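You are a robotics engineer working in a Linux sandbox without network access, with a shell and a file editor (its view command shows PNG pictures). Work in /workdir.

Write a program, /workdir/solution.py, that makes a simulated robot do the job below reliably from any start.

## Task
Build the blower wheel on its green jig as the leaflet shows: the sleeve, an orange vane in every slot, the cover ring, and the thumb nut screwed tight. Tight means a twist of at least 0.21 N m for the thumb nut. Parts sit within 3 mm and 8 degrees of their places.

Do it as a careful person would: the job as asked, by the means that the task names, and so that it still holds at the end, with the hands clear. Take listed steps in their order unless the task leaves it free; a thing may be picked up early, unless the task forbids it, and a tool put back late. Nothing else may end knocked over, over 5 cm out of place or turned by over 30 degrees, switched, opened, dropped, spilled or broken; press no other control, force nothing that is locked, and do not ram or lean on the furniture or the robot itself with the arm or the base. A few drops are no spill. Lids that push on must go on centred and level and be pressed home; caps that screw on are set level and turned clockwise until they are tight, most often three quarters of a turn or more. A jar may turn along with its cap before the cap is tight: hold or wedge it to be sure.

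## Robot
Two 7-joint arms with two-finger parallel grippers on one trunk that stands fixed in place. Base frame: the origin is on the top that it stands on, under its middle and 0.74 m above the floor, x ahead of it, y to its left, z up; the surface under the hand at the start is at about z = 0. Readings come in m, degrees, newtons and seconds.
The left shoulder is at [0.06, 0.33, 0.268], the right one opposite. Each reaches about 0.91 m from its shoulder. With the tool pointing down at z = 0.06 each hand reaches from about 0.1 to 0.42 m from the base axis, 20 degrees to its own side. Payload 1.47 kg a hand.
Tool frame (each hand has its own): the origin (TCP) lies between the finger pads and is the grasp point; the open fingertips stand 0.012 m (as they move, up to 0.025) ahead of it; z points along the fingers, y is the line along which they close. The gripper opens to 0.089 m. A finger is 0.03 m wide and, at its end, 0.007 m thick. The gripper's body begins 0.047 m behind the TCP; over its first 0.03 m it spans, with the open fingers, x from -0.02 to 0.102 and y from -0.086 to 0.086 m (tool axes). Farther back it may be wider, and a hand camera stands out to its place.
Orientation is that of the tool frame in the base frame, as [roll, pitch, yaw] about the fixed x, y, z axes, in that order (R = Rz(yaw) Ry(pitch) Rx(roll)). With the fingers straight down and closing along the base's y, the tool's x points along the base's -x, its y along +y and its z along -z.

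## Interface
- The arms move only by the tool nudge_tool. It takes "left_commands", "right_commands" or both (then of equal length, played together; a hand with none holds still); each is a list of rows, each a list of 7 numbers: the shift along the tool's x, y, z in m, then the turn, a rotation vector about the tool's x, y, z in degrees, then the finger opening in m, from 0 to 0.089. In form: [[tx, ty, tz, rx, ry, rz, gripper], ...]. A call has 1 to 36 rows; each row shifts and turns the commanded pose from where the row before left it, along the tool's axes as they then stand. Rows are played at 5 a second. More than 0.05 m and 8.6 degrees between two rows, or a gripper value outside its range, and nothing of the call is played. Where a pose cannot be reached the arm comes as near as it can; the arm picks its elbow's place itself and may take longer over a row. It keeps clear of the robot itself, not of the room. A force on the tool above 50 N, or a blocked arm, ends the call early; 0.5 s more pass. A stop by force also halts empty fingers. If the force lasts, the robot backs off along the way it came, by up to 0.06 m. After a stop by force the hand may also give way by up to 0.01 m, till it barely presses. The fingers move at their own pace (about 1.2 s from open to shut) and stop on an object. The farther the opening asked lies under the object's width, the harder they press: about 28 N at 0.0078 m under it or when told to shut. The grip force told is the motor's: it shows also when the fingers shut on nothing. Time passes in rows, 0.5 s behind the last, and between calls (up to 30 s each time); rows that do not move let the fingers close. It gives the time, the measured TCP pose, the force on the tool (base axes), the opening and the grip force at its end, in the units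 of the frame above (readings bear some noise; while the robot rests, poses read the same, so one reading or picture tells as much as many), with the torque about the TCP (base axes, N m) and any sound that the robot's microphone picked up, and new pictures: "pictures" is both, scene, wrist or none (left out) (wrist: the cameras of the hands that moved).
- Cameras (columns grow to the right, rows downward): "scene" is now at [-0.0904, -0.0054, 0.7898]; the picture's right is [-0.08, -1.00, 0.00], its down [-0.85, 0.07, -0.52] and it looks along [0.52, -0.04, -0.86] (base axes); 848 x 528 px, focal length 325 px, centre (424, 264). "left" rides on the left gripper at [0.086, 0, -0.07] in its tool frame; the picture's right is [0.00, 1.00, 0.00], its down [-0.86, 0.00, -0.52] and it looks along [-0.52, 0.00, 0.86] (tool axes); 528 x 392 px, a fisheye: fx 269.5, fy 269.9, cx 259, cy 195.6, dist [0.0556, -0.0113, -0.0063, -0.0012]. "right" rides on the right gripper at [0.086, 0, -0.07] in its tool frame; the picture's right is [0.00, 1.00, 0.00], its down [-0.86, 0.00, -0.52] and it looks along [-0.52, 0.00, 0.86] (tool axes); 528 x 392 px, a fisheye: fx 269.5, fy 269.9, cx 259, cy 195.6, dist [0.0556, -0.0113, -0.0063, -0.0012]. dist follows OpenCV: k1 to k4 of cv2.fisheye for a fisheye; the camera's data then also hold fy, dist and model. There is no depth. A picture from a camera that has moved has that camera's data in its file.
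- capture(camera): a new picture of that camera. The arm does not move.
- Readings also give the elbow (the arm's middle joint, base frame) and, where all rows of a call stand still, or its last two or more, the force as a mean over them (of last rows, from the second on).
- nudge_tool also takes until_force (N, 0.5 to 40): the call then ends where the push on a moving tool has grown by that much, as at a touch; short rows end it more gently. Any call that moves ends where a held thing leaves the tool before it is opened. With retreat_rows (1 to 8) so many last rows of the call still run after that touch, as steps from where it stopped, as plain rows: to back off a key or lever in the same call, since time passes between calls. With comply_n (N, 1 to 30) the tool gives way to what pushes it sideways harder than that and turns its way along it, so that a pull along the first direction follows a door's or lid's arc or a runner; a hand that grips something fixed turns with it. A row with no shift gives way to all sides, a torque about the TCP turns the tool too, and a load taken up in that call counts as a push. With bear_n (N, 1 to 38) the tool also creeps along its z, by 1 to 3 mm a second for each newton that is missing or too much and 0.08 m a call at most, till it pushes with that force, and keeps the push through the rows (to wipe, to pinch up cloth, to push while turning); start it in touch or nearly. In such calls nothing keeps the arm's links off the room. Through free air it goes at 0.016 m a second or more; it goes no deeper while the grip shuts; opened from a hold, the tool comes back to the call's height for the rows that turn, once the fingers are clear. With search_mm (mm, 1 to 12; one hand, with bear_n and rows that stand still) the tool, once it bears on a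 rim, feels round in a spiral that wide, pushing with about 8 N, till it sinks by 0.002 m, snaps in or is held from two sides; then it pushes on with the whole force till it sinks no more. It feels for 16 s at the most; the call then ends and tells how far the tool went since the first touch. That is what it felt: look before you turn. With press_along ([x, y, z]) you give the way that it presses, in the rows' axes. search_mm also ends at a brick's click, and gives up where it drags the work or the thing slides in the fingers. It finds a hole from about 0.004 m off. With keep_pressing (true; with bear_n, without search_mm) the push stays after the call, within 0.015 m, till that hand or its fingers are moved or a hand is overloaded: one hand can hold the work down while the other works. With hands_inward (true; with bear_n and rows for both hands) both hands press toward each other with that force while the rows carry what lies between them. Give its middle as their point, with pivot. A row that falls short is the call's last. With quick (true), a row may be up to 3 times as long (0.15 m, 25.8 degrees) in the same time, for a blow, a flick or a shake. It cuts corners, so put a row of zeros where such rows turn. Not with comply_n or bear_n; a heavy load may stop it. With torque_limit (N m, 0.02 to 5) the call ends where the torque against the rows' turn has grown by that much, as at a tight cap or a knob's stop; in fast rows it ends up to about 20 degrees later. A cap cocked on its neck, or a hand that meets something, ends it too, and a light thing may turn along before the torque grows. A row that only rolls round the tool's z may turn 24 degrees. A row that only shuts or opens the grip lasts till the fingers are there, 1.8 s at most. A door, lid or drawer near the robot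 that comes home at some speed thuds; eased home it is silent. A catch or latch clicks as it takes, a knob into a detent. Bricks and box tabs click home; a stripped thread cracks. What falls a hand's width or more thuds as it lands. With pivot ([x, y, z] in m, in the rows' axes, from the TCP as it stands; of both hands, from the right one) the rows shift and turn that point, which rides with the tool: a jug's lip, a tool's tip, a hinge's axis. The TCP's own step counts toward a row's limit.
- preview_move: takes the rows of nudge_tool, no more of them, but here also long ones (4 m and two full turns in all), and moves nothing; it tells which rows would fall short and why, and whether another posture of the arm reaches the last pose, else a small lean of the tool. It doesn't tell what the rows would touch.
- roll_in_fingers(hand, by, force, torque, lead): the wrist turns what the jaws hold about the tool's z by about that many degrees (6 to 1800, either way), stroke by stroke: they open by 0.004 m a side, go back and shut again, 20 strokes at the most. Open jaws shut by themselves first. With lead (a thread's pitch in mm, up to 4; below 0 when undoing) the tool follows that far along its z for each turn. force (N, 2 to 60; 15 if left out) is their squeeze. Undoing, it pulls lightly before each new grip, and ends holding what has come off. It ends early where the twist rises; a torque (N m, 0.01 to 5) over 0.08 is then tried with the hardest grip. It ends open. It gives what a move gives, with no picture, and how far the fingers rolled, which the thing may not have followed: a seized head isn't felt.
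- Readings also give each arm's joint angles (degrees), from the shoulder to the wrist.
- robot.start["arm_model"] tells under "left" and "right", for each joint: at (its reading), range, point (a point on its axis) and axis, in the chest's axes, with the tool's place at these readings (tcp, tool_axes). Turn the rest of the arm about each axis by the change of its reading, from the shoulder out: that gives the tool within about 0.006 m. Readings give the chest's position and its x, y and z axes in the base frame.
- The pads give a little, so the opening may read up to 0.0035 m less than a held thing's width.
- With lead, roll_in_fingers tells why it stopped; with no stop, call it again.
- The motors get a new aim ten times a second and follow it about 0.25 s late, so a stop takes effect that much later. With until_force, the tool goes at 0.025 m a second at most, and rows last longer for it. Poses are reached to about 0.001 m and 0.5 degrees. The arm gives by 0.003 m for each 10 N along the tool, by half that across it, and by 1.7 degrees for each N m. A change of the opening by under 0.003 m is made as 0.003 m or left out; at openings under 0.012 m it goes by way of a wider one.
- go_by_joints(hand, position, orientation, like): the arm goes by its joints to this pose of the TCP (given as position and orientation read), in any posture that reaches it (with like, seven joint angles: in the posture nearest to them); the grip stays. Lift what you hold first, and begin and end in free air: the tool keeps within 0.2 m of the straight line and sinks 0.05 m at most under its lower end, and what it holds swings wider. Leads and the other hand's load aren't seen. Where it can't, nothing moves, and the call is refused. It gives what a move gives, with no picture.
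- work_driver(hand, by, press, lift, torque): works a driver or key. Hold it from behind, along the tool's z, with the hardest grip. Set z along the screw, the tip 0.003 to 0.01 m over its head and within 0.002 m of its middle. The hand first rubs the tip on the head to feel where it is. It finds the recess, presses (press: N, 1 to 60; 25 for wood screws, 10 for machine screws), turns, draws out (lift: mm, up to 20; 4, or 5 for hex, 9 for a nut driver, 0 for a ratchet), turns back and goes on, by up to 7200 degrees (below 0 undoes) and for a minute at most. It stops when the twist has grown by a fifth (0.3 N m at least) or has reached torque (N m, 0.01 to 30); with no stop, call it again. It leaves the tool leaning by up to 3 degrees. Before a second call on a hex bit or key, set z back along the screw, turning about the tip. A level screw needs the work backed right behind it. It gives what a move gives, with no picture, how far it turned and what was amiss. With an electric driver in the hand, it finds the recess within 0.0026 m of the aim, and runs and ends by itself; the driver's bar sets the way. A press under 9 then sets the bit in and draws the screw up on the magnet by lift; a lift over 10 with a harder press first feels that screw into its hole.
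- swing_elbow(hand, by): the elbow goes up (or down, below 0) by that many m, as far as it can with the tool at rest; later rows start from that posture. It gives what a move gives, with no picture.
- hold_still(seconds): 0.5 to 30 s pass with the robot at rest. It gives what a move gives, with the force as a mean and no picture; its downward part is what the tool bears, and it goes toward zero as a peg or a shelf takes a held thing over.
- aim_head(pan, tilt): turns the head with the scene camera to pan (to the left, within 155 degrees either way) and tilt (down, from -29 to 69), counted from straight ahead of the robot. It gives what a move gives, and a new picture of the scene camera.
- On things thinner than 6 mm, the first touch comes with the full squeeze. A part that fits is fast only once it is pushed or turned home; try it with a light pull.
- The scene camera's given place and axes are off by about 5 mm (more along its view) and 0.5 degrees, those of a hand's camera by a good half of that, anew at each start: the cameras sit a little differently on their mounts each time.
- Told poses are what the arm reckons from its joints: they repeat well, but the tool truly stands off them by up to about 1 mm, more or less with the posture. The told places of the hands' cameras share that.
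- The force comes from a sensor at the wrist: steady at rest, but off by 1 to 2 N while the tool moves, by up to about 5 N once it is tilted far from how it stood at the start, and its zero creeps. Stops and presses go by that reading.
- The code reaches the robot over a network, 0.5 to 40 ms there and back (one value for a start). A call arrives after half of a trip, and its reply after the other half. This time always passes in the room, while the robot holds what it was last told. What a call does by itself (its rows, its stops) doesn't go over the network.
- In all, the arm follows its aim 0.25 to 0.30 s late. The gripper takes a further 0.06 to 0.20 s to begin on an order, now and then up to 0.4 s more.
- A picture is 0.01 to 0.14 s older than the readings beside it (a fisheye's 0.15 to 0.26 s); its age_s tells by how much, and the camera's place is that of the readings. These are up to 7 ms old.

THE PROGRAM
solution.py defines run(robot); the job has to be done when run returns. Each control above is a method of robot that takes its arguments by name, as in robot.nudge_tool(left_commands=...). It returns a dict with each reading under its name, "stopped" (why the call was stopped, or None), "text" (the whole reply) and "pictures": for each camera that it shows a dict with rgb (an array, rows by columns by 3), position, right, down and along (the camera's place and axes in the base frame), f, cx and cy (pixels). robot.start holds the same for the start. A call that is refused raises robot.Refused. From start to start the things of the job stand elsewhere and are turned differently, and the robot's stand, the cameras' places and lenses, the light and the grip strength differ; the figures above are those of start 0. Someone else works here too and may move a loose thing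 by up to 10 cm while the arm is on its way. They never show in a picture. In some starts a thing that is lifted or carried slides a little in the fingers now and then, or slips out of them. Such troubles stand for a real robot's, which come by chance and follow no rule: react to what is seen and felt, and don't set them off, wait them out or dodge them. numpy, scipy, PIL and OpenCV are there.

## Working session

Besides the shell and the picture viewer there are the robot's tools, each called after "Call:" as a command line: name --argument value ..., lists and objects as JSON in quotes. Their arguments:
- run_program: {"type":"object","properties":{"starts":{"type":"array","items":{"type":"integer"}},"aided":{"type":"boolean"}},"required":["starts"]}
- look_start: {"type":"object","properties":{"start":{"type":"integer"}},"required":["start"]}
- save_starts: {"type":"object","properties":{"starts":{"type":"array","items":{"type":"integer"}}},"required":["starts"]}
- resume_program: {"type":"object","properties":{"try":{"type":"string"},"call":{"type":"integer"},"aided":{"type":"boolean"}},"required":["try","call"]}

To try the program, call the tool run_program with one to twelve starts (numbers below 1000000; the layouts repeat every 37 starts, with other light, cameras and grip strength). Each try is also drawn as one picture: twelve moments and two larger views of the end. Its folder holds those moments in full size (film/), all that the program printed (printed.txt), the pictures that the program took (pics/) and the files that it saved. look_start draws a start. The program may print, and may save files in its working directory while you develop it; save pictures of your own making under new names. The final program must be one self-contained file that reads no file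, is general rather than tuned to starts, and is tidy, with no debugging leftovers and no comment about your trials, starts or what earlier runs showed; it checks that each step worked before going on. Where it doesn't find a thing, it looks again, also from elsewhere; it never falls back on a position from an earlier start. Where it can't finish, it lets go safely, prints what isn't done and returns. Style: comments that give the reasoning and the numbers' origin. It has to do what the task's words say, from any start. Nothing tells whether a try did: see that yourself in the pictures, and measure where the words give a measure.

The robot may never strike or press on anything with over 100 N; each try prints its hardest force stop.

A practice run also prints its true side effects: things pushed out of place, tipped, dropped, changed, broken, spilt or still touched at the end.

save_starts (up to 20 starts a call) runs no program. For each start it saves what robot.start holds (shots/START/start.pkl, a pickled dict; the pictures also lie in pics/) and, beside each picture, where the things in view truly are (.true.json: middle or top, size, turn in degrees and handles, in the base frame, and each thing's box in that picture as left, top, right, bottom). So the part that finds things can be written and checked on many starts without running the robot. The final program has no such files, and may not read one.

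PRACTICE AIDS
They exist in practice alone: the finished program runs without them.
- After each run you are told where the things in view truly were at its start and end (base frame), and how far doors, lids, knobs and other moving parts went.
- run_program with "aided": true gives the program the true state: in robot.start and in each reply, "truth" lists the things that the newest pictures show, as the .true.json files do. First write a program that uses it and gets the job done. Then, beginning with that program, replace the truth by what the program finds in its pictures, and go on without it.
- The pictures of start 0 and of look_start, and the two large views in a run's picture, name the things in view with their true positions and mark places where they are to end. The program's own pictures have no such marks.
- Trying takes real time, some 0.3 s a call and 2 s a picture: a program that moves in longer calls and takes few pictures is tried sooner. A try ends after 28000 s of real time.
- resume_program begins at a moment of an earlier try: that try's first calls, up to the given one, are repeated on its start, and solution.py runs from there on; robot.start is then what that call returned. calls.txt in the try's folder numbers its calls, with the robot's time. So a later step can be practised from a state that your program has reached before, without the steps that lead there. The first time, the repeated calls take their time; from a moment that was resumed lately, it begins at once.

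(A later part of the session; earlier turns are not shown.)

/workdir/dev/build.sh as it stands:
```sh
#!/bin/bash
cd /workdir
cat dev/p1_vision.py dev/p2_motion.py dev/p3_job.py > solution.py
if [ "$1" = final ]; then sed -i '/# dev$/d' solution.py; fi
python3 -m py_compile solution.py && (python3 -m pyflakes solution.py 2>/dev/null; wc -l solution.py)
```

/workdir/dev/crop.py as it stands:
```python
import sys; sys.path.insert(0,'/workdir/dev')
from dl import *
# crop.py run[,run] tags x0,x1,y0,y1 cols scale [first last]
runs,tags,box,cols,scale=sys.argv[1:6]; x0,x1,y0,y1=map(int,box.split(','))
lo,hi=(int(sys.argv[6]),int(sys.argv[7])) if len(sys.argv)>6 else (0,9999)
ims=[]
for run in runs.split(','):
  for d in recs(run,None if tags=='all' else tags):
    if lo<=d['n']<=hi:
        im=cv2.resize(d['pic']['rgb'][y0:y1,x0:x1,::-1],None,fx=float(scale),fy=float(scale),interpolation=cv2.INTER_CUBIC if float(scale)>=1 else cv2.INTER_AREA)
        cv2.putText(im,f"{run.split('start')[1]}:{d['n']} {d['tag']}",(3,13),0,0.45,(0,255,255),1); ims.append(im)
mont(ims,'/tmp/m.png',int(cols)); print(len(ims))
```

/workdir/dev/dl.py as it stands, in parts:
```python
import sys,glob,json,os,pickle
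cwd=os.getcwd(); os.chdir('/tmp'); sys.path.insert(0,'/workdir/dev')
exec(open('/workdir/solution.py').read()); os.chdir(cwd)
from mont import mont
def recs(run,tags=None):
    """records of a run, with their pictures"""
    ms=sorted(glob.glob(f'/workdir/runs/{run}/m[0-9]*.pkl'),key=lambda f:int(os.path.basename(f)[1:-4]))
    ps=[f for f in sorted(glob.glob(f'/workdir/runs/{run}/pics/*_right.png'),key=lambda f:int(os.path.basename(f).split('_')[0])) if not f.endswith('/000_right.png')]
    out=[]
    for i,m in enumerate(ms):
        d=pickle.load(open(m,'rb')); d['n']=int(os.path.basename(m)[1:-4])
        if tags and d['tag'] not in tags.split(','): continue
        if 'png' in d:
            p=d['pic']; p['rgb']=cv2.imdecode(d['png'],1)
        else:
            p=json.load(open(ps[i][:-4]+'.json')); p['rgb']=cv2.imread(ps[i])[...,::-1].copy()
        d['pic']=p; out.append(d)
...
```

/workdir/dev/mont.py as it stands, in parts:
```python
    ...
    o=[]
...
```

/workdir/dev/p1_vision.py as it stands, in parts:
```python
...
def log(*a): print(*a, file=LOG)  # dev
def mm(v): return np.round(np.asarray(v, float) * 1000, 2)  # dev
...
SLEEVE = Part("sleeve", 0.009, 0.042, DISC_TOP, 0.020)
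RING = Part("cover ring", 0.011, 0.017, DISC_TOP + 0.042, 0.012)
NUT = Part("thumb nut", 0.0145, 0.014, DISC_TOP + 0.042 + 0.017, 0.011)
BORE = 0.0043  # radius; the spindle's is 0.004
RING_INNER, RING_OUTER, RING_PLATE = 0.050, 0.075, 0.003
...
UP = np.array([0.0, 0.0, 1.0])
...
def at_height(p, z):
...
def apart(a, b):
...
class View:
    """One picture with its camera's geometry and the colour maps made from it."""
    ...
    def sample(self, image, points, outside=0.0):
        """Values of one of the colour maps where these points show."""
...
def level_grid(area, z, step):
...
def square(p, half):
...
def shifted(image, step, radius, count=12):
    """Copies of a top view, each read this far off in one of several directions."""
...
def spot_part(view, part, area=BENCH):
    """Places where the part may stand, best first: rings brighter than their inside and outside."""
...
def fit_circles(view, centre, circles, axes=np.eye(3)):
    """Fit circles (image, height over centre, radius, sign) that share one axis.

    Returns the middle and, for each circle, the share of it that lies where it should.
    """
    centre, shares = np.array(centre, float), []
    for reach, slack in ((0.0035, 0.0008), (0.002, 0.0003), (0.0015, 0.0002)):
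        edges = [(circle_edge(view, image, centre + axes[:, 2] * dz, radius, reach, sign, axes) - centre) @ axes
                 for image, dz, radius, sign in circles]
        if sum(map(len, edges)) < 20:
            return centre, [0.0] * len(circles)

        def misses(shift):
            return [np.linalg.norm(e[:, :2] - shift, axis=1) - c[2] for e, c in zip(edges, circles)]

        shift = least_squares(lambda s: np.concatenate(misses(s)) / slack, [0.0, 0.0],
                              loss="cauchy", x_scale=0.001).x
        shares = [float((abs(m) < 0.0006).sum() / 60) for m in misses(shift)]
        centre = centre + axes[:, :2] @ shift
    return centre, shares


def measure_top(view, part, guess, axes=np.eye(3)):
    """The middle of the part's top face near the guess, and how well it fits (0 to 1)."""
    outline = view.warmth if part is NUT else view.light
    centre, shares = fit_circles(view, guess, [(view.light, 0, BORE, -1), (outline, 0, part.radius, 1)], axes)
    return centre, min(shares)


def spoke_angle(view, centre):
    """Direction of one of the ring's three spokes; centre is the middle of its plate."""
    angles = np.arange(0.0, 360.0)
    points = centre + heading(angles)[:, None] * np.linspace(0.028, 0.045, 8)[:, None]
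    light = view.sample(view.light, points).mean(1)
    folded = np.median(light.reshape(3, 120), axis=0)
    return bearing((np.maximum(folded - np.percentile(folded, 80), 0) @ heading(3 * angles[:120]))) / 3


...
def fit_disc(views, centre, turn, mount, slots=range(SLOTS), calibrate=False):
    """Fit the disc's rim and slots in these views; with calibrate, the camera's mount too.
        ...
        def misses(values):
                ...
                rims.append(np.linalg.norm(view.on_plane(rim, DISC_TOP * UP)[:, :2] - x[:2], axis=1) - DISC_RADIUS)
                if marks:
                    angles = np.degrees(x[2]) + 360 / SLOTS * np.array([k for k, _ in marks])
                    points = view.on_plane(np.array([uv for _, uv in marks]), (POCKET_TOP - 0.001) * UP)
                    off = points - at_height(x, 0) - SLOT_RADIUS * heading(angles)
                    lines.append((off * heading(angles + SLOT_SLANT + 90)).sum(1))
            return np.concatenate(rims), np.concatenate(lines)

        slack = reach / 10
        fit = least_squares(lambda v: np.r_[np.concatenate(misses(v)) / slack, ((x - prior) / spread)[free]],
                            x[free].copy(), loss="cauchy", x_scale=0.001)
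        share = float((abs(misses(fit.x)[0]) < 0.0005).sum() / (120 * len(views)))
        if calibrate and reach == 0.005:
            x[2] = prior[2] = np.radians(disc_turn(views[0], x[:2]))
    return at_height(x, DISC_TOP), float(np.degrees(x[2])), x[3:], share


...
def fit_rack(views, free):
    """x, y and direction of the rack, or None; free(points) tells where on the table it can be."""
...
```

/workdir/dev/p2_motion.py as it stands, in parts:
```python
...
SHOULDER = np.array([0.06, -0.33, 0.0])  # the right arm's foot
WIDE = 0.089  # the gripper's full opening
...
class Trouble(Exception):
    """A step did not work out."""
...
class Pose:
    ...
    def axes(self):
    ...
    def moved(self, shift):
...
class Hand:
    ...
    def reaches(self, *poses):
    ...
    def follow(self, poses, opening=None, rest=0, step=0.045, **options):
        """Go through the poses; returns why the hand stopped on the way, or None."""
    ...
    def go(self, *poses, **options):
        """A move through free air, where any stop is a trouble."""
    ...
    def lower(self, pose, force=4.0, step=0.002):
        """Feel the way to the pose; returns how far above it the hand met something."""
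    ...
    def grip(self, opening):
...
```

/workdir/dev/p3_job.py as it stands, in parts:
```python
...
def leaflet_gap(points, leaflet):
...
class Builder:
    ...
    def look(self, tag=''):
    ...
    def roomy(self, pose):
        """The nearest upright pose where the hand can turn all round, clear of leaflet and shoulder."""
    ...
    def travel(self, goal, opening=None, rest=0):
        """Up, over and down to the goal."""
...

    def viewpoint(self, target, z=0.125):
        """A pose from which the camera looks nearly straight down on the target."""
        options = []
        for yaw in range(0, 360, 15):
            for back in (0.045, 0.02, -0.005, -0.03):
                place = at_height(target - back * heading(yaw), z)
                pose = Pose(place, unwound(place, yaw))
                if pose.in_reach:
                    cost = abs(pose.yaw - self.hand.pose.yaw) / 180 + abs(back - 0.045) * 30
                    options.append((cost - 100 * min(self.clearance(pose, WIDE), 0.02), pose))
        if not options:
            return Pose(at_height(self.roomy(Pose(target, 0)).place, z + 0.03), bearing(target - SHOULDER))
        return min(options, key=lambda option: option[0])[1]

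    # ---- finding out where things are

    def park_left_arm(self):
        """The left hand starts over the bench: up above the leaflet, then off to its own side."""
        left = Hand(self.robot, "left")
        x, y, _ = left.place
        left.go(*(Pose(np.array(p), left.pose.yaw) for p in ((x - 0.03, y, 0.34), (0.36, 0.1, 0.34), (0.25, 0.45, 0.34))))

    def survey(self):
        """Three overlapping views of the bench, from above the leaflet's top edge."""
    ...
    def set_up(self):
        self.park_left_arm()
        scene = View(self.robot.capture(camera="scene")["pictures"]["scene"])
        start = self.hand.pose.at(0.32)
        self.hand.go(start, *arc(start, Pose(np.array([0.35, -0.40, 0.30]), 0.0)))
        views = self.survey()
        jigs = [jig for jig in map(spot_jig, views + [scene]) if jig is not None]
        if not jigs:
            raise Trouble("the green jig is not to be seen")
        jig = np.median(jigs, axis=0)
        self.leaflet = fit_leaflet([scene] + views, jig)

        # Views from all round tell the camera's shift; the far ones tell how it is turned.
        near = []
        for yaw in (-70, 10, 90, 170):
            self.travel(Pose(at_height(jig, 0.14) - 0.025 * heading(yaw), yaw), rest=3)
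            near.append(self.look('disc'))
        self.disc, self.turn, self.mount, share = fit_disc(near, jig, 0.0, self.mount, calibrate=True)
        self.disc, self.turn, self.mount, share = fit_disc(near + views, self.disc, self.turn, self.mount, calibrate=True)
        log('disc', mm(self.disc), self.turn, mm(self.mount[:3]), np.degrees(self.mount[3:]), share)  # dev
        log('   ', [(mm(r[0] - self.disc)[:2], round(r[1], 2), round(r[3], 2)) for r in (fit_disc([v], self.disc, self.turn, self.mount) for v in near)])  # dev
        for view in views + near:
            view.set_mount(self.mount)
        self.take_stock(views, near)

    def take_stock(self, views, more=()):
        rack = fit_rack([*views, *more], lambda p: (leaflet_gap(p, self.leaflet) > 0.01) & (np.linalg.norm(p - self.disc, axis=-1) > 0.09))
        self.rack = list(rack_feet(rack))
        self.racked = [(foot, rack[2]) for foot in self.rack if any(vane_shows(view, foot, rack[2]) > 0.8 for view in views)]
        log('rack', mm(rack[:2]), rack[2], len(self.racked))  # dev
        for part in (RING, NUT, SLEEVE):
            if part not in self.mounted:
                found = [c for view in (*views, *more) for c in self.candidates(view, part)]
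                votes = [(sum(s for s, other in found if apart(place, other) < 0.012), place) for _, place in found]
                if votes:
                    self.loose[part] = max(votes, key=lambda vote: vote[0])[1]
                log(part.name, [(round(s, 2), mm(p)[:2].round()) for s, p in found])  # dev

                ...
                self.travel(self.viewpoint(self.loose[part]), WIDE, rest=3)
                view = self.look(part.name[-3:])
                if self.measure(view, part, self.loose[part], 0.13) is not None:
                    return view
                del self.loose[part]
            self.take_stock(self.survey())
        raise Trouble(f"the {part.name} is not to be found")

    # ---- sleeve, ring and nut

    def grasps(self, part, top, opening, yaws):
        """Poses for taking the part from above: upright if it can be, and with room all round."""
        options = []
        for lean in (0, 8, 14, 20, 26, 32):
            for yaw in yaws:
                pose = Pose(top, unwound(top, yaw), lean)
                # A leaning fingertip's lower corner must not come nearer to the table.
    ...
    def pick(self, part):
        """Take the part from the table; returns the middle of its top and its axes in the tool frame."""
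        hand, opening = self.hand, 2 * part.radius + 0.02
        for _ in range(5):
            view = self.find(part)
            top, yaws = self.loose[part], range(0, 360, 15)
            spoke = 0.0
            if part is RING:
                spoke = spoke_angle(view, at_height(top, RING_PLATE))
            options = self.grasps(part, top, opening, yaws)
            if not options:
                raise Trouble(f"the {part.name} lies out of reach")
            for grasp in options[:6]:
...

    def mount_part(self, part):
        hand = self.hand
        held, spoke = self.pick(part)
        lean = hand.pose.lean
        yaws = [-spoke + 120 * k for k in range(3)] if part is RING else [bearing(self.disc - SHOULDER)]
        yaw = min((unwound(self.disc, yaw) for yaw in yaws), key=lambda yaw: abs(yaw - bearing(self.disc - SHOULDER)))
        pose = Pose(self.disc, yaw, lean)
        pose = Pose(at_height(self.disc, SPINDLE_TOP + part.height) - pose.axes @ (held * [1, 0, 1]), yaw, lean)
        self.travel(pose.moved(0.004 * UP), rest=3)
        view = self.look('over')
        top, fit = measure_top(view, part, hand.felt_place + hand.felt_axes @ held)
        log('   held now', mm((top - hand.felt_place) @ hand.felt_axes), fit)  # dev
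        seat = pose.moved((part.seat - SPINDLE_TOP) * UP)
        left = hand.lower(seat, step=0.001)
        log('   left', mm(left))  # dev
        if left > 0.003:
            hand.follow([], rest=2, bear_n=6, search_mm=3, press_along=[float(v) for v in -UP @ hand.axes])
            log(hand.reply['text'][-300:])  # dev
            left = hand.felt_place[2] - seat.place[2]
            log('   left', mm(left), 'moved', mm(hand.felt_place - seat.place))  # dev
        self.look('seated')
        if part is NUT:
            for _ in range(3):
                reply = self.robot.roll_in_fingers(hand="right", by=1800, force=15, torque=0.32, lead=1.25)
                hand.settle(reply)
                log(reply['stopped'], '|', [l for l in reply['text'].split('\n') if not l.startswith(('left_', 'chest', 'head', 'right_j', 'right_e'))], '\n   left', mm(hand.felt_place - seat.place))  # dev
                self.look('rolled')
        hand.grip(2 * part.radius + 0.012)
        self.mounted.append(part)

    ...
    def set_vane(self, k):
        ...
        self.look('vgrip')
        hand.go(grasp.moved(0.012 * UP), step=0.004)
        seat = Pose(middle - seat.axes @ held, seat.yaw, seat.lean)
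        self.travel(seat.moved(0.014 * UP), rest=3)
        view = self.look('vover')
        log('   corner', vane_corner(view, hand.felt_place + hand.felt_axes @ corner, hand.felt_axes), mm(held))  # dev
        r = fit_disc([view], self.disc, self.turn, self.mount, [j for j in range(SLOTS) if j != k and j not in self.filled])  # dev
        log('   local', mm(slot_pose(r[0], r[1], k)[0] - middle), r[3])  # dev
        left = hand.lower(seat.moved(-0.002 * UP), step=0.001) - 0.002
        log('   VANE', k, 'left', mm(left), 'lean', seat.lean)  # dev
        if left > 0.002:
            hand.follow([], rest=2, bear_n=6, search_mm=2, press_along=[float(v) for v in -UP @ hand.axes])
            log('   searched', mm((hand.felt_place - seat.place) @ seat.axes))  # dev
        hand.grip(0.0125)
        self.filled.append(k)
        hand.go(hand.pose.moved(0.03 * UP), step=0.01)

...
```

Call:
run_program --starts '[2,4,0]'

```text
start 2: the program crashed; ended at 74 s after 35 calls; force stops 0; side effects: none; picture: runs/011_start2/film.png
truly, at the start (base frame, m): orange vane middle [0.234, -0.313, 0.027], turned 0.0 degrees; orange vane middle [0.234, -0.351, 0.027], turned 0.0 degrees; orange vane middle [0.234, -0.389, 0.027], turned 0.0 degrees; orange vane middle [0.234, -0.427, 0.027], turned 0.0 degrees; orange vane middle [0.29, -0.313, 0.027], turned 0.0 degrees; orange vane middle [0.29, -0.351, 0.027], turned 0.0 degrees; orange vane middle [0.29, -0.389, 0.027], turned 0.0 degrees; orange vane middle [0.29, -0.427, 0.027], turned 0.0 degrees; orange vane middle [0.346, -0.313, 0.027], turned 0.0 degrees; orange vane middle [0.346, -0.351, 0.027], turned 0.0 degrees; orange vane middle [0.346, -0.389, 0.027], turned 0.0 degrees; orange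 vane middle [0.346, -0.427, 0.027], turned 0.0 degrees; spacer sleeve middle [0.436, -0.167, 0.021], turned -161.0 degrees; cover ring middle [0.222, 0.014, 0.009], turned 101.0 degrees; thumb nut middle [0.36, 0.068, 0.007], turned -3.0 degrees; leaflet middle [0.57, -0.141, 0.133], turned -88.0 degrees
truly, at the end (base frame, m): orange vane middle [0.234, -0.313, 0.027], turned 0.0 degrees; orange vane middle [0.234, -0.351, 0.027], turned 0.0 degrees; orange vane middle [0.234, -0.389, 0.027], turned 0.0 degrees; orange vane middle [0.234, -0.427, 0.027], turned 0.0 degrees; orange vane middle [0.29, -0.313, 0.027], turned 0.0 degrees; orange vane middle [0.29, -0.351, 0.027], turned 0.0 degrees; orange vane middle [0.29, -0.389, 0.027], turned 0.0 degrees; orange vane middle [0.29, -0.427, 0.027], turned 0.0 degrees; orange vane middle [0.346, -0.313, 0.027], turned 0.0 degrees; orange vane middle [0.346, -0.351, 0.027], turned 0.0 degrees; orange vane middle [0.346, -0.389, 0.027], turned 0.0 degrees; orange vane middle [0.346, -0.427, 0.027], turned 0.0 degrees; spacer sleeve middle [0.275, -0.175, 0.046], turned 149.0 degrees; cover ring middle [0.222, 0.014, 0.009], turned 101.0 degrees; thumb nut middle [0.36, 0.068, 0.007], turned -3.0 degrees; wheel disc middle [0.275, -0.175, 0.053], turned -90.0 degrees
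Traceback (most recent call last):
  File "solution.py", line 918, in run
    builder.set_vane((k - 3) % SLOTS)
    ~~~~~~~~~~~~~~~~^^^^^^^^^^^^^^^^^
  File "solution.py", line 887, in set_vane
    _, index, grasp, seat = min(options, key=lambda option: option[0])
                            ~~~^^^^^^^^^^^^^^^^^^^^^^^^^^^^^^^^^^^^^^^
ValueError: min() iterable argument is empty

start 4: the program crashed; ended at 466 s after 252 calls; force stops 0; side effects: none; picture: runs/011_start4/film.png
truly, at the start (base frame, m): orange vane middle [0.234, -0.313, 0.027], turned 0.0 degrees; orange vane middle [0.234, -0.351, 0.027], turned 0.0 degrees; orange vane middle [0.234, -0.389, 0.027], turned 0.0 degrees; orange vane middle [0.234, -0.427, 0.027], turned 0.0 degrees; orange vane middle [0.29, -0.313, 0.027], turned 0.0 degrees; orange vane middle [0.29, -0.351, 0.027], turned 0.0 degrees; orange vane middle [0.29, -0.389, 0.027], turned 0.0 degrees; orange vane middle [0.29, -0.427, 0.027], turned 0.0 degrees; orange vane middle [0.346, -0.313, 0.027], turned 0.0 degrees; orange vane middle [0.346, -0.351, 0.027], turned 0.0 degrees; orange vane middle [0.346, -0.389, 0.027], turned 0.0 degrees; orange vane middle [0.346, -0.427, 0.027], turned 0.0 degrees; spacer sleeve middle [0.125, -0.127, 0.021], turned -48.0 degrees; cover ring middle [0.26, 0.029, 0.009], turned -79.0 degrees; thumb nut middle [0.486, -0.347, 0.007], turned 107.0 degrees; leaflet middle [0.505, -0.074, 0.133], turned -85.0 degrees
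truly, at the end (base frame, m): orange vane middle [0.275, -0.117, 0.046], turned 125.0 degrees; orange vane middle [0.246, -0.125, 0.046], turned -25.0 degrees; orange vane middle [0.275, -0.233, 0.046], turned -55.0 degrees; orange vane middle [0.304, -0.225, 0.046], turned -25.0 degrees; orange vane middle [0.325, -0.204, 0.046], turned 5.0 degrees; orange vane middle [0.333, -0.175, 0.046], turned 35.0 degrees; orange vane middle [0.325, -0.146, 0.046], turned 65.0 degrees; orange vane middle [0.304, -0.125, 0.046], turned 95.0 degrees; orange vane middle [0.224, -0.146, 0.046], turned 5.0 degrees; orange vane middle [0.217, -0.175, 0.046], turned 35.0 degrees; orange vane middle [0.225, -0.204, 0.046], turned 66.0 degrees; orange vane middle [0.246, -0.226, 0.046], turned 95.0 degrees; spacer sleeve middle [0.275, -0.175, 0.046], turned -77.0 degrees; cover ring middle [0.26, 0.029, 0.009], turned -79.0 degrees; thumb nut middle [0.486, -0.347, 0.007], turned 107.0 degrees; hanger spine middle [0.385, -0.6, 0.015], turned 0.0 degrees
Traceback (most recent call last):
  File "solution.py", line 919, in run
    builder.mount_part(RING)
    ~~~~~~~~~~~~~~~~~~^^^^^^
  File "solution.py", line 844, in mount_part
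    held, spoke = self.pick(part)
                  ~~~~~~~~~^^^^^^
  File "solution.py", line 807, in pick
    view = self.find(part)
  File "solution.py", line 786, in find
    raise Trouble(f"the {part.name} is not to be found")
<run_path>.Trouble: the cover ring is not to be found

start 0: the program crashed; ended at 102 s after 64 calls; force stops 0; side effects: none; picture: runs/011_start0/film.png
truly, at the start (base frame, m): orange vane middle [0.184, -0.263, 0.027], turned 0.0 degrees; orange vane middle [0.184, -0.301, 0.027], turned 0.0 degrees; orange vane middle [0.184, -0.339, 0.027], turned 0.0 degrees; orange vane middle [0.184, -0.377, 0.027], turned 0.0 degrees; orange vane middle [0.24, -0.263, 0.027], turned 0.0 degrees; orange vane middle [0.24, -0.301, 0.027], turned 0.0 degrees; orange vane middle [0.24, -0.339, 0.027], turned 0.0 degrees; orange vane middle [0.24, -0.377, 0.027], turned 0.0 degrees; orange vane middle [0.296, -0.263, 0.027], turned 0.0 degrees; orange vane middle [0.296, -0.301, 0.027], turned 0.0 degrees; orange vane middle [0.296, -0.339, 0.027], turned 0.0 degrees; orange vane middle [0.296, -0.377, 0.027], turned 0.0 degrees; spacer sleeve middle [0.109, -0.231, 0.021], turned 108.0 degrees; cover ring middle [0.198, 0.066, 0.009], turned 4.0 degrees; thumb nut middle [0.345, -0.336, 0.007], turned -97.0 degrees; leaflet middle [0.504, -0.168, 0.133], turned -95.0 degrees
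truly, at the end (base frame, m): orange vane middle [0.184, -0.263, 0.027], turned 0.0 degrees; orange vane middle [0.184, -0.301, 0.027], turned 0.0 degrees; orange vane middle [0.184, -0.339, 0.027], turned 0.0 degrees; orange vane middle [0.184, -0.377, 0.027], turned 0.0 degrees; orange vane middle [0.24, -0.263, 0.027], turned 0.0 degrees; orange vane middle [0.24, -0.301, 0.027], turned 0.0 degrees; orange vane middle [0.24, -0.339, 0.027], turned 0.0 degrees; orange vane middle [0.24, -0.377, 0.027], turned 0.0 degrees; orange vane middle [0.296, -0.263, 0.027], turned 0.0 degrees; orange vane middle [0.296, -0.301, 0.027], turned 0.0 degrees; orange vane middle [0.296, -0.339, 0.027], turned 0.0 degrees; orange vane middle [0.296, -0.377, 0.027], turned 0.0 degrees; spacer sleeve middle [0.109, -0.231, 0.021], turned 108.0 degrees; cover ring middle [0.198, 0.066, 0.009], turned 4.0 degrees; thumb nut middle [0.345, -0.336, 0.007], turned -97.0 degrees; wheel disc middle [0.225, -0.125, 0.053], turned -90.0 degrees
Traceback (most recent call last):
  File "solution.py", line 916, in run
    builder.mount_part(SLEEVE)
    ~~~~~~~~~~~~~~~~~~^^^^^^^^
  File "solution.py", line 844, in mount_part
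    held, spoke = self.pick(part)
                  ~~~~~~~~~^^^^^^
  File "solution.py", line 840, in pick
    raise Trouble(f"the {part.name} could not be gripped")
<run_path>.Trouble: the sleeve could not be gripped
```

```bash
cd /workdir; grep -E "^rack|^disc" runs/011_start*/log.txt | cut -c1-150; grep -E "corner|local|VANE|searched" runs/011_start4/log.txt | paste -s | sed 's/corner/\ncorner/g' | tr -s ' \t' ' '; grep -E "measure cover" runs/011_start4/log.txt; echo; sed -n '/^sleeve/,$p' runs/011_start0/log.txt | cut -c1-330 | head -24; python3 dev/crop.py 011_start4 ing 0,528,0,392 3 1
```

```text
runs/011_start0/log.txt:disc [ 224.68 -125.35   25.  ] -0.10728026960008752 [-1.8   3.43 -5.48] [ 0.0686 -0.0646 -0.0941] 0.7547619047619047
runs/011_start0/log.txt:rack [ 239.55 -320.72] -0.040878081587271506 12
runs/011_start0/log.txt:rack [ 239.99 -320.31] -0.05072247188885079 12
runs/011_start2/log.txt:disc [ 274.6  -174.41   25.  ] -5.966565117946485 [ 3.38  1.7  -1.37] [-0.1893 -2.8629  5.0113] 0.5416666666666666
runs/011_start2/log.txt:rack [ 269.48 -370.36] -5.894541205135458 0
runs/011_start4/log.txt:disc [ 275.45 -175.24   25.  ] -0.09531038858999992 [ 0.2   2.78 -0.16] [-0.2968 -0.1736 -0.2003] 0.7511904761904762
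runs/011_start4/log.txt:rack [ 289.93 -370.67] -0.09294504332764544 12
runs/011_start4/log.txt:rack [ 225.02 -198.66] 73.93318555394475 2
runs/011_start4/log.txt:rack [ 224.84 -197.64] 74.46953523827499 2
runs/011_start4/log.txt:rack [ 224.57 -197.86] 75.58739562708772 2
runs/011_start4/log.txt:rack [ 225.3 -197.3] 75.79993154176599 2
runs/011_start4/log.txt:rack [ 241.69 -194.3 ] 65.79490633967202 0
runs/011_start4/log.txt:rack [ 225.69 -198.95] 72.8701118745061 3
runs/011_start4/log.txt:rack [ 241.28 -193.64] 65.6469918184003 1
 
corner [ 0.0002 -0.0002] [ 0.18 0. 51.6 ] local [ 0.42 -0.1 0. ] 0.5166666666666667 VANE 9 left 0.2 lean 0 
corner [0.0004 0.0002] [-0.17 -0. 52.8 ] local [-0.11 -0.47 0. ] 0.48333333333333334 VANE 10 left 5.7 lean 0 searched [0.78 0.53 0.1 ] 
corner [ 0.0003 -0. ] [ 0.42 0. 52.3 ] local [0.38 0.41 0. ] 0.45 VANE 11 left -0.3 lean 0 
corner [-0.0001 -0.0003] [-0.53 0. 52.9 ] local [-0.16 0.1 0. ] 0.48333333333333334 VANE 0 left 6.0 lean 0 searched [-0.31 -0.75 0.2 ] 
corner [-0.0002 0.0002] [ 0.29 0. 52.1 ] local [-0.36 0.61 0. ] 0.4583333333333333 VANE 1 left 6.3 lean 0 searched [ 0.24 0.55 -0.3 ] 
corner [0.0002 0.0001] [-0.07 0. 52.3 ] local [0.68 1.45 0. ] 0.4083333333333333 VANE 2 left 5.8 lean 0 searched [-0.26 -0.55 0.2 ] 
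corner [0.0001 0.0006] [ 3.35 0. 52.33] local [-1.23 1.57 0. ] 0.275 VANE 3 left 6.11 lean 8 searched [-0.58 1.2 0.17] 
corner [0.0003 0.0006] [ 3.58 0. 52.3 ] local [1.19 0.57 0. ] 0.44166666666666665 VANE 4 left -2.0 lean 8 
corner [0.0003 0.0009] [ 0.91 0. 52.8 ] local [ 0.28 -0.08 0. ] 0.4583333333333333 VANE 5 left 6.9 lean 0 searched [-0.95 -1.32 -0.2 ] 
corner [-0. 0.0002] [ 0.25 0. 52.4 ] local [-0.18 1.28 0. ] 0.4 VANE 6 left 7.1 lean 0 searched [-0.03 -0.38 0.2 ] 
corner [0. 0.0008] [-0.01 0. 51.8 ] local [0.27 0.63 0. ] 0.35833333333333334 VANE 7 left 6.1 lean 0 searched [ 0.23 -0.08 0.2 ] 
corner [-0.0001 0.0012] [-0.46 0. 52.2 ] local [0.32 0.45 0. ] 0.3416666666666667 VANE 8 left 5.9 lean 0 searched [-1.66 0.23 0.3 ]
   measure cover ring [261.  21.  17.] [259.29  17.63  17.  ] 0.13
   measure cover ring [255.  24.  17.] [254.23  21.39  17.  ] 0.07
   measure cover ring [255.  33.  17.] [260.19  28.37  17.  ] 1.0
   measure cover ring [256.19  27.37  17.  ] [260.7   28.81  17.  ] 0.93
   measure cover ring [253.7   24.81  17.  ] [250.6   20.94  17.  ] 0.1
   measure cover ring [255.  24.  17.] [253.68  20.73  17.  ] 0.13
   measure cover ring [255.  24.  17.] [260.17  28.46  17.  ] 1.0
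   measure cover ring [253.17  30.46  17.  ] [251.77  33.99  17.  ] 0.13
   measure cover ring [255.  24.  17.] [259.84  27.8   17.  ] 0.28
   measure cover ring [252.  27.  17.] [249.73  23.67  17.  ] 0.17

sleeve [(0.34, array([217.,  27.])), (0.46, array([ 108., -232.])), (0.36, array([218.,  45.])), (0.1, array([ 353., -304.])), (0.58, array([ 108., -232.])), (0.48, array([205.,  33.])), (0.56, array([ 108., -232.])), (0.08, array([ 337., -305.])), (0.26, array([ 109., -229.])), (0.15, array([ 329., -299.])), (0.14, array([ 320.
  18 t=45 p=[ 157.3 -132.5  155. ] y=64 l=0 e=[ 0.5 -0.1  0. ] F=[ 0.2  0.  -0.3] T=[0.01 0.03 0.  ] op=0.089 q7=-19.6 
  19 look eve
   measure sleeve [ 109. -232.   42.] [ 108.66 -231.47   42.  ] 0.55
  20 t=48 p=[ 110.8 -222.9  105.4] y=75 l=20 e=[-0.1  0.3 -0.2] F=[0.6 0.1 0.6] T=[ 0.    0.1  -0.03] op=0.0378 q7=-23.8 
  22 look hover
   measure sleeve [  98.66 -244.47   42.  ] [  97.68 -246.25   42.  ] 0.25
  23 t=49 p=[ 111.  -223.   160.1] y=75 l=20 e=[0.1 0.2 0.1] F=[-0.1  0.2  0.6] T=[-0.02  0.01 -0.01] op=0.0378 q7=-25.7 
  24 t=52 p=[ 157.6 -133.   155.1] y=64 l=0 e=[ 0.2 -0.2  0.1] F=[ 0.2 -0.2  0.1] T=[0.04 0.03 0.  ] op=0.0883 q7=-19.1 
  25 look eve
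   measure sleeve [ 107.66 -230.47   42.  ] [ 108.65 -231.63   42.  ] 0.5
  26 t=55 p=[ 111.  -223.4  105.6] y=75 l=20 e=[ 0.1 -0.  -0. ] F=[0.4 0.  0.6] T=[ 0.01  0.07 -0.03] op=0.0384 q7=-24.3 
  28 look hover
   measure sleeve [  96.65 -244.63   42.  ] [  99.28 -246.66   42.  ] 0.23
   measure sleeve [ 108.65 -229.63   42.  ] [ 108.76 -230.84   42.  ] 0.78
  29 t=56 p=[ 111.1 -223.1   95.5] y=75 l=20 e=[ 0.1 -0.5 -0.1] F=[0.6 0.1 0.5] T=[-0.01  0.1  -0.05] op=0.0384 q7=-23.8 
  30 t=59 p=[ 110.9 -222.7   50.6] y=75 l=20 e=[-0.1 -0.1 -0. ] F=[0.1 0.2 0.1] T=[-0.03  0.04 -0.02] op=0.0384 q7=-18.9 
  31 t=60 p=[ 111.  -222.6   50.7] y=75 l=20 e=[0.  0.  0.1] F=[0.1 0.3 0.4] T=[-0.03  0.04 -0.02] op=0.0384 q7=-18.9 
  32 look down
  33 t=61 p=[ 110.6 -223.   160.2] y=75 l=20 e=[-0.4 -0.4  0.2] F=[0.5 0.7 0.7] T=[-0.06  0.08 -0.03] op=0.0384 q7=-21.0 
  34 t=63 p=[ 157.8 -132.2  154.9] y=64 l=0 e=[ 0.7  0.4 -0.1] F=[ 0.2  0.1 -0.3] T=[-0.01  0.03  0.  ] op=0.089 q7=-15.0 
  35 look eve
   measure sleeve [ 108.76 -230.84   42.  ] [ 108.21 -231.48   42.  ] 0.55
  36 t=66 p=[ 110.3 -223.6  105. ] y=75 l=20 e=[-0.1 -0.4 -0.6] F=[0.6 0.2 0.2] T=[-0.03  0.1  -0.04] op=0.0381 q7=-19.5 
10
```

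View /tmp/m.png

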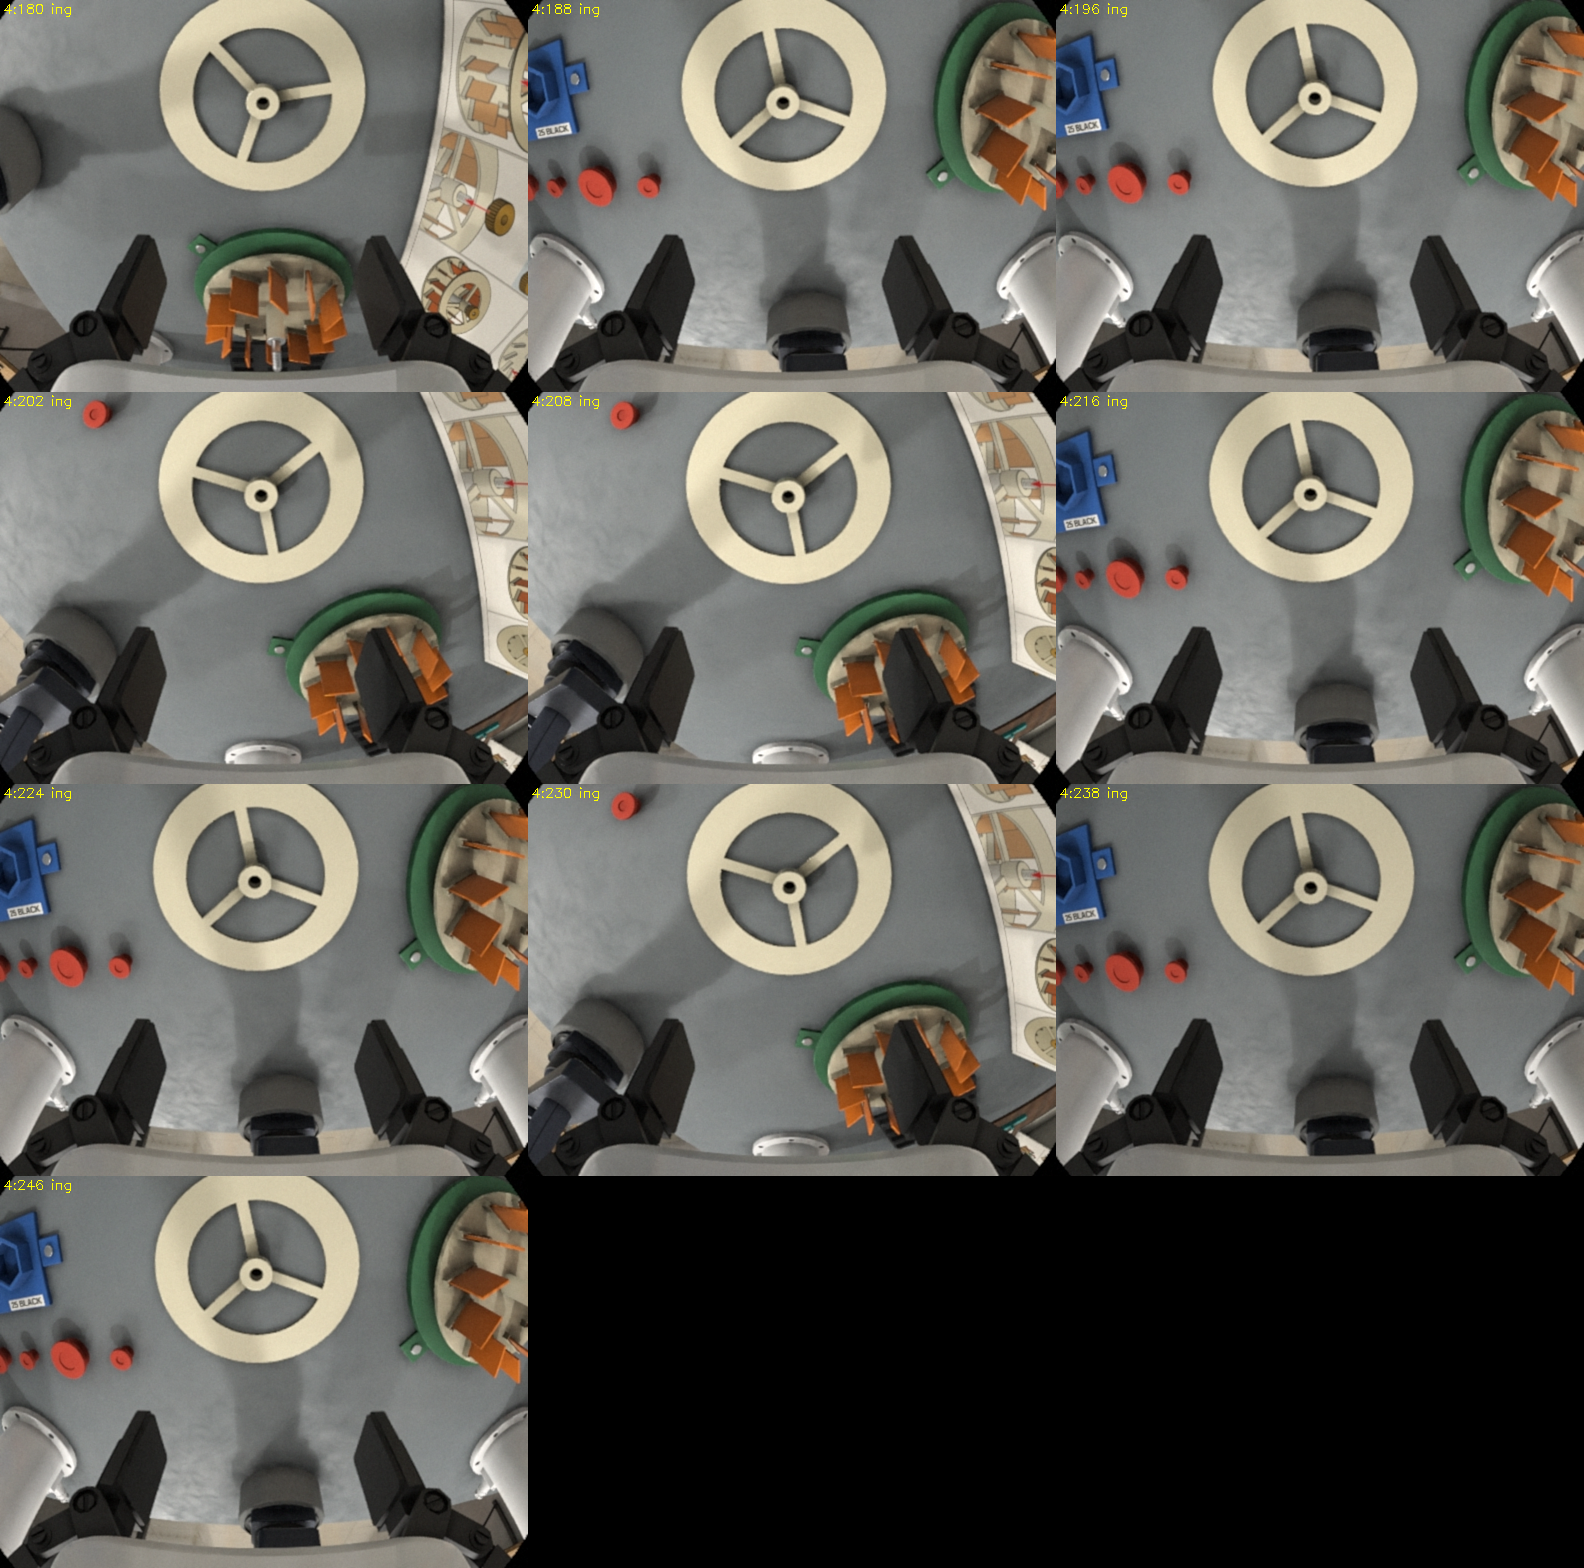

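```bash
cd /workdir; python3 dev/crop.py 011_start0 eve,hover,down 120,410,100,392 4 1.3 18 33
```

```text
5
```

View /tmp/m.png

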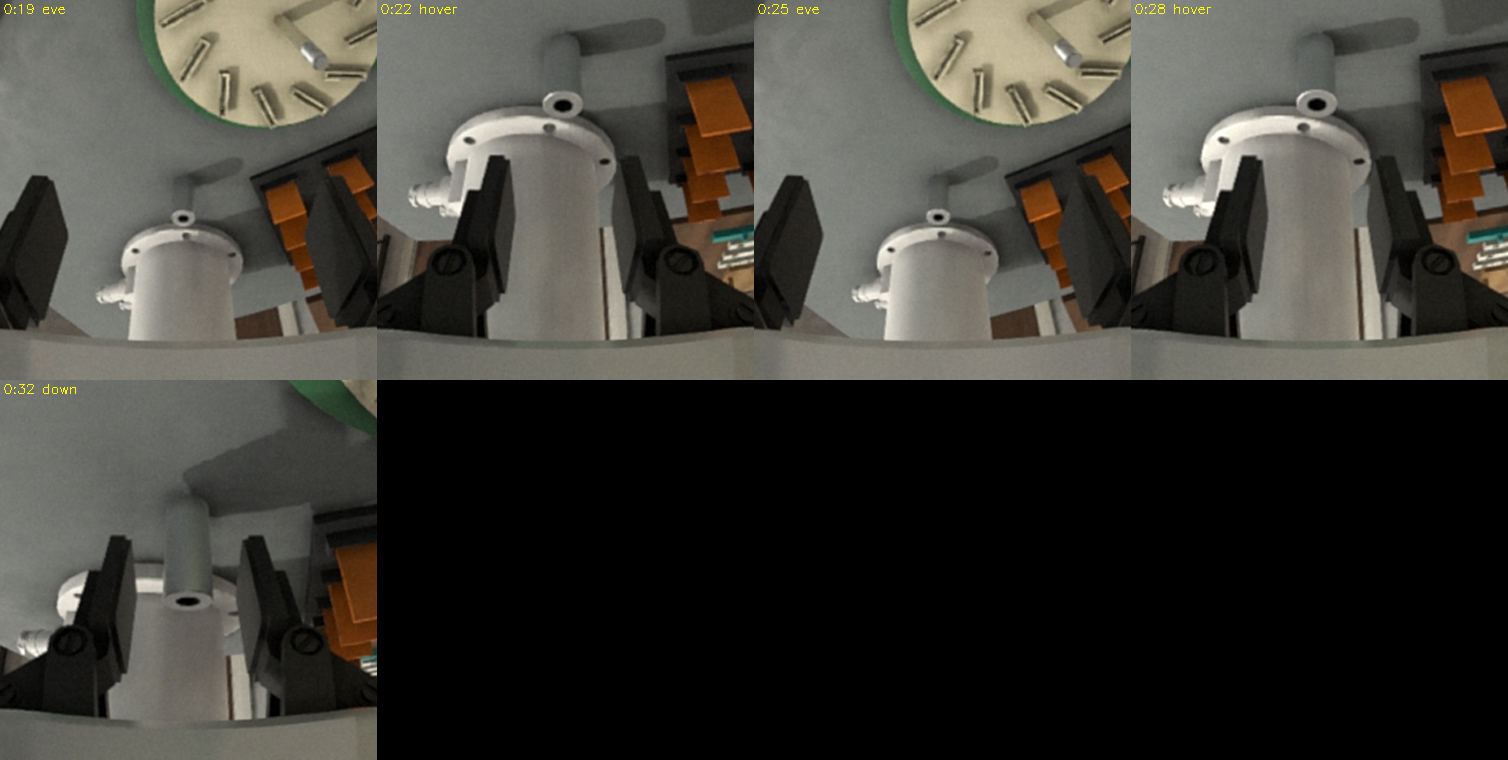

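```bash
cd /workdir; python3 - <<'E'
s=open('/workdir/dev/p1_vision.py').read()
a=s.index('def measure_top'); b=s.index('def spoke_angle')
s=s[:a]+'''def measure_top(view, part, guess, within=0.010, axes=np.eye(3)):
    """The middle of the part's top face near the guess, and how well its bore and its outline fit.

    The dark bore shows against any background; the outline does not.
    """
    step = 0.0005
    grid = guess + level_grid(square((0, 0), within + 0.008), 0.0, step) @ axes.T
    light = np.log(view.sample(view.light, grid, 255.0) + 15)
    score = np.sort(shifted(light, step, 0.0064), axis=0)[1] - shifted(light, step, 0.0022).mean(0)
    score[np.linalg.norm(grid - guess, axis=-1) > within] = 0
    if score.max() < 0.15:
        return guess, 0.0, 0.0
    outline = view.warmth if part is NUT else view.light
    centre, shares = fit_circles(view, grid.reshape(-1, 3)[score.argmax()],
                                 [(view.light, 0, BORE, -1), (outline, 0, part.radius, 1)], axes)
    return centre, *shares


'''+s[b:]
s=s.replace("((0.0035, 0.0008), (0.002, 0.0003), (0.0015, 0.0002))","((0.0025, 0.0006), (0.002, 0.0003), (0.0015, 0.0002))")
s=s.replace('''        slack = reach / 10
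        fit = least_squares(lambda v: np.r_[np.concatenate(misses(v)) / slack, ((x - prior) / spread)[free]],
                            x[free].copy(), loss="cauchy", x_scale=0.001)
''','''        def costs(values):
            # Stray points count ever less; neighbouring points err together, hence the 0.3.
            off = np.concatenate(misses(values)) / (reach / 10)
            return np.r_[0.3 * np.sign(off) * np.sqrt(np.log1p(off ** 2)), ((x - prior) / spread)[free]]

        fit = least_squares(costs, x[free].copy(), x_scale=0.001)
''')
open('/workdir/dev/p1_vision.py','w').write(s)

s=open('/workdir/dev/p3_job.py').read()
s=s.replace('''        self.disc, self.turn, self.mount, share = fit_disc(near, jig, 0.0, self.mount, calibrate=True)
        self.disc, self.turn, self.mount, share = fit_disc(near + views, self.disc, self.turn, self.mount, calibrate=True)
''','''        self.disc, self.turn, self.mount, share = fit_disc(near + views, jig, 0.0, self.mount, calibrate=True)
''')
a=s.index("    def viewpoint"); b=s.index("    # ---- finding out")
s=s[:a]+s[b:]
s=s.replace('''        self.take_stock(views, near)

    def take_stock(self, views, more=()):
        rack = fit_rack([*views, *more], lambda''','''        self.find_rack(views + near)
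        for part in (RING, NUT, SLEEVE):
            self.find_part(part, views + near)

    def find_rack(self, views):
        rack = fit_rack(views, lambda''')
a=s.index("        for part in (RING, NUT, SLEEVE):\n            if part not in self.mounted"); b=s.index("    # ---- sleeve, ring and nut")
s=s[:a]+'''
    def find_part(self, part, views):
        """Note the place that most views agree on, less those where something else is known to be."""
        others = [(place, 0.058 if other is RING else 0.02) for other, place in self.loose.items() if part is SLEEVE]
        others += [(self.disc, 0.09), (SHOULDER, 0.068)] + [(foot, 0.02) for foot in self.rack]
        found = []
        for view in views:
            for score, place in spot_part(view, part):
                if all(apart(place, middle) > radius for middle, radius in others) and leaflet_gap(at_height(place, 0), self.leaflet) > 0.005:
                    place, bore, outline = measure_top(view, part, place)
                    found.append((score + bore * outline, place))
        votes = [(sum(s for s, other in found if apart(place, other) < 0.008), score, place) for score, place in found]
        log(part.name, [(round(v, 2), round(s, 2), *mm(p)[:2].round()) for v, s, p in votes])  # dev
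        if votes and max(vote[0] for vote in votes) > 0.6:
            self.loose[part] = max(votes, key=lambda vote: vote[:2])[2]

    def locate(self, part):
        """Where the part was last seen; failing that, look about here and then over the whole bench."""
        if part not in self.loose:
            self.travel(self.roomy(self.hand.pose), WIDE, rest=3)
            self.find_part(part, [self.look('about')])
        for _ in range(2):
            if part not in self.loose:
                self.find_part(part, self.survey())
        if part not in self.loose:
            raise Trouble(f"the {part.name} is not to be found")
        return self.loose[part]

    def sight(self, view, part, near, within):
        """The middle of the part's top if it is still near there; otherwise its place is forgotten."""
        top, bore, outline = measure_top(view, part, near, within)
        log('   sight', part.name, mm(near), mm(top - near), round(bore, 2), round(outline, 2))  # dev
        if bore > 0.4 and bore + outline > 0.75:
            self.loose[part] = top
            return top
        del self.loose[part]
        return None

'''+s[b:]
a=s.index("        for _ in range(5):\n            view = self.find"); b=s.index("    def mount_part")
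s=s[:a]+'''        for _ in range(6):
            top = self.locate(part)
            options = self.grasps(part, top, opening, range(0, 360, 15))
            if not options:
                raise Trouble(f"the {part.name} lies out of reach")
            for grasp in options[:6]:
                self.travel(grasp.moved(0.06 * UP), opening, rest=3)
                if hand.reaches(grasp):
                    break
            view = self.look('hover')
            seen = self.sight(view, part, top, 0.012)
            if seen is None:
                continue
            spoke = spoke_angle(view, at_height(seen, RING_PLATE)) if part is RING else 0.0
            grasp = grasp.moved(seen - top)
            hand.go(grasp.moved(0.05 * UP))
            if hand.lower(grasp, step=0.004) > 0.001:
                continue
            hand.follow([], rest=3)
            if self.sight(self.look('down'), part, seen, 0.004) is None:
                continue
            hand.grip(0.0)
            if abs(hand.opening - 2 * part.radius) > 0.004:
                hand.grip(opening)
                continue
            held = (seen - hand.felt_place) @ hand.felt_axes
            top, *fit = measure_top(self.look('gripped'), part, seen, 0.004)
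            log('   held', mm(held), mm((top - hand.felt_place) @ hand.felt_axes), fit, 'spoke', spoke)  # dev
            del self.loose[part]
            hand.go(grasp.moved(0.01 * UP), step=0.004)
            return held, spoke - grasp.yaw
        raise Trouble(f"the {part.name} could not be gripped")

'''+s[b:]
s=s.replace("top, fit = measure_top(view, part, hand.felt_place + hand.felt_axes @ held)","top, *fit = measure_top(view, part, hand.felt_place + hand.felt_axes @ held)")
s=s.replace("            log(hand.reply['text'][-300:])  # dev\n","")
open('/workdir/dev/p3_job.py','w').write(s)
E
dev/build.sh; cat > dev/t3.py <<'E'
import sys; sys.path.insert(0,'/workdir/dev')
from dl import *
for run in ('010_start1','010_start2','010_start4','011_start0','011_start2','011_start4'):
    R=recs(run,'survey,disc')[:7]
    S=[View(d['pic']) for d in R[:3]]; D=[View(d['pic']) for d in R[3:]]
    jig=np.median([j for j in map(spot_jig,S) if j is not None],0); t=time.time()
    c,turn,mount,share=fit_disc(D+S,jig,0,np.zeros(6),calibrate=True); print(run,mm(jig-c)[:2],mm(c)[:2],round(turn,2),mm(mount[:3]),np.degrees(mount[3:]).round(2),round(share,2),round(time.time()-t,1))
E
python3 dev/t3.py
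```

```text
920 solution.py
010_start1 [5.14 0.84] [ 274.86 -224.84] -0.07 [-1.08  0.28 -2.24] [-0.11  0.13 -0.07] 0.77 0.8
010_start2 [ 8.26 -3.9 ] [ 274.74 -175.1 ] -0.07 [-2.38  2.05 -1.31] [-0.09  0.06 -0.07] 0.77 0.8
010_start4 [10.55 -1.  ] [ 275.45 -175.  ] -0.12 [ 0.05  2.78 -0.22] [-0.31 -0.19 -0.21] 0.74 1.1
011_start0 [10.31 -2.65] [ 224.69 -125.35] -0.1 [-1.77  3.55 -5.45] [ 0.1  -0.07 -0.11] 0.74 1.4
011_start2 [ 8.24 -0.82] [ 274.76 -175.18] -0.06 [-2.18  1.95 -1.33] [-0.1   0.03 -0.08] 0.78 1.0
011_start4 [10.56 -0.76] [ 275.44 -175.24] -0.09 [ 0.15  2.9  -0.16] [-0.27 -0.16 -0.2 ] 0.75 1.3
```

```bash
cd /workdir; python3 - <<'E'
s=open('/workdir/dev/p3_job.py').read()
s=s.replace('''        self.disc, self.turn, self.mount, share = fit_disc(near + views, jig,''','''        jig = np.median([jig] + [place for place in map(spot_jig, near) if place is not None], axis=0)
        log('jig', mm(jig))  # dev
        self.disc, self.turn, self.mount, share = fit_disc(near + views, jig,''')
s=s.replace("hand.lower(seat.moved(-0.002 * UP), step=0.001) - 0.002","hand.lower(seat.moved(-0.004 * UP), step=0.001) - 0.004")
open('/workdir/dev/p3_job.py','w').write(s)
E
dev/build.sh
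```

```text
922 solution.py
```

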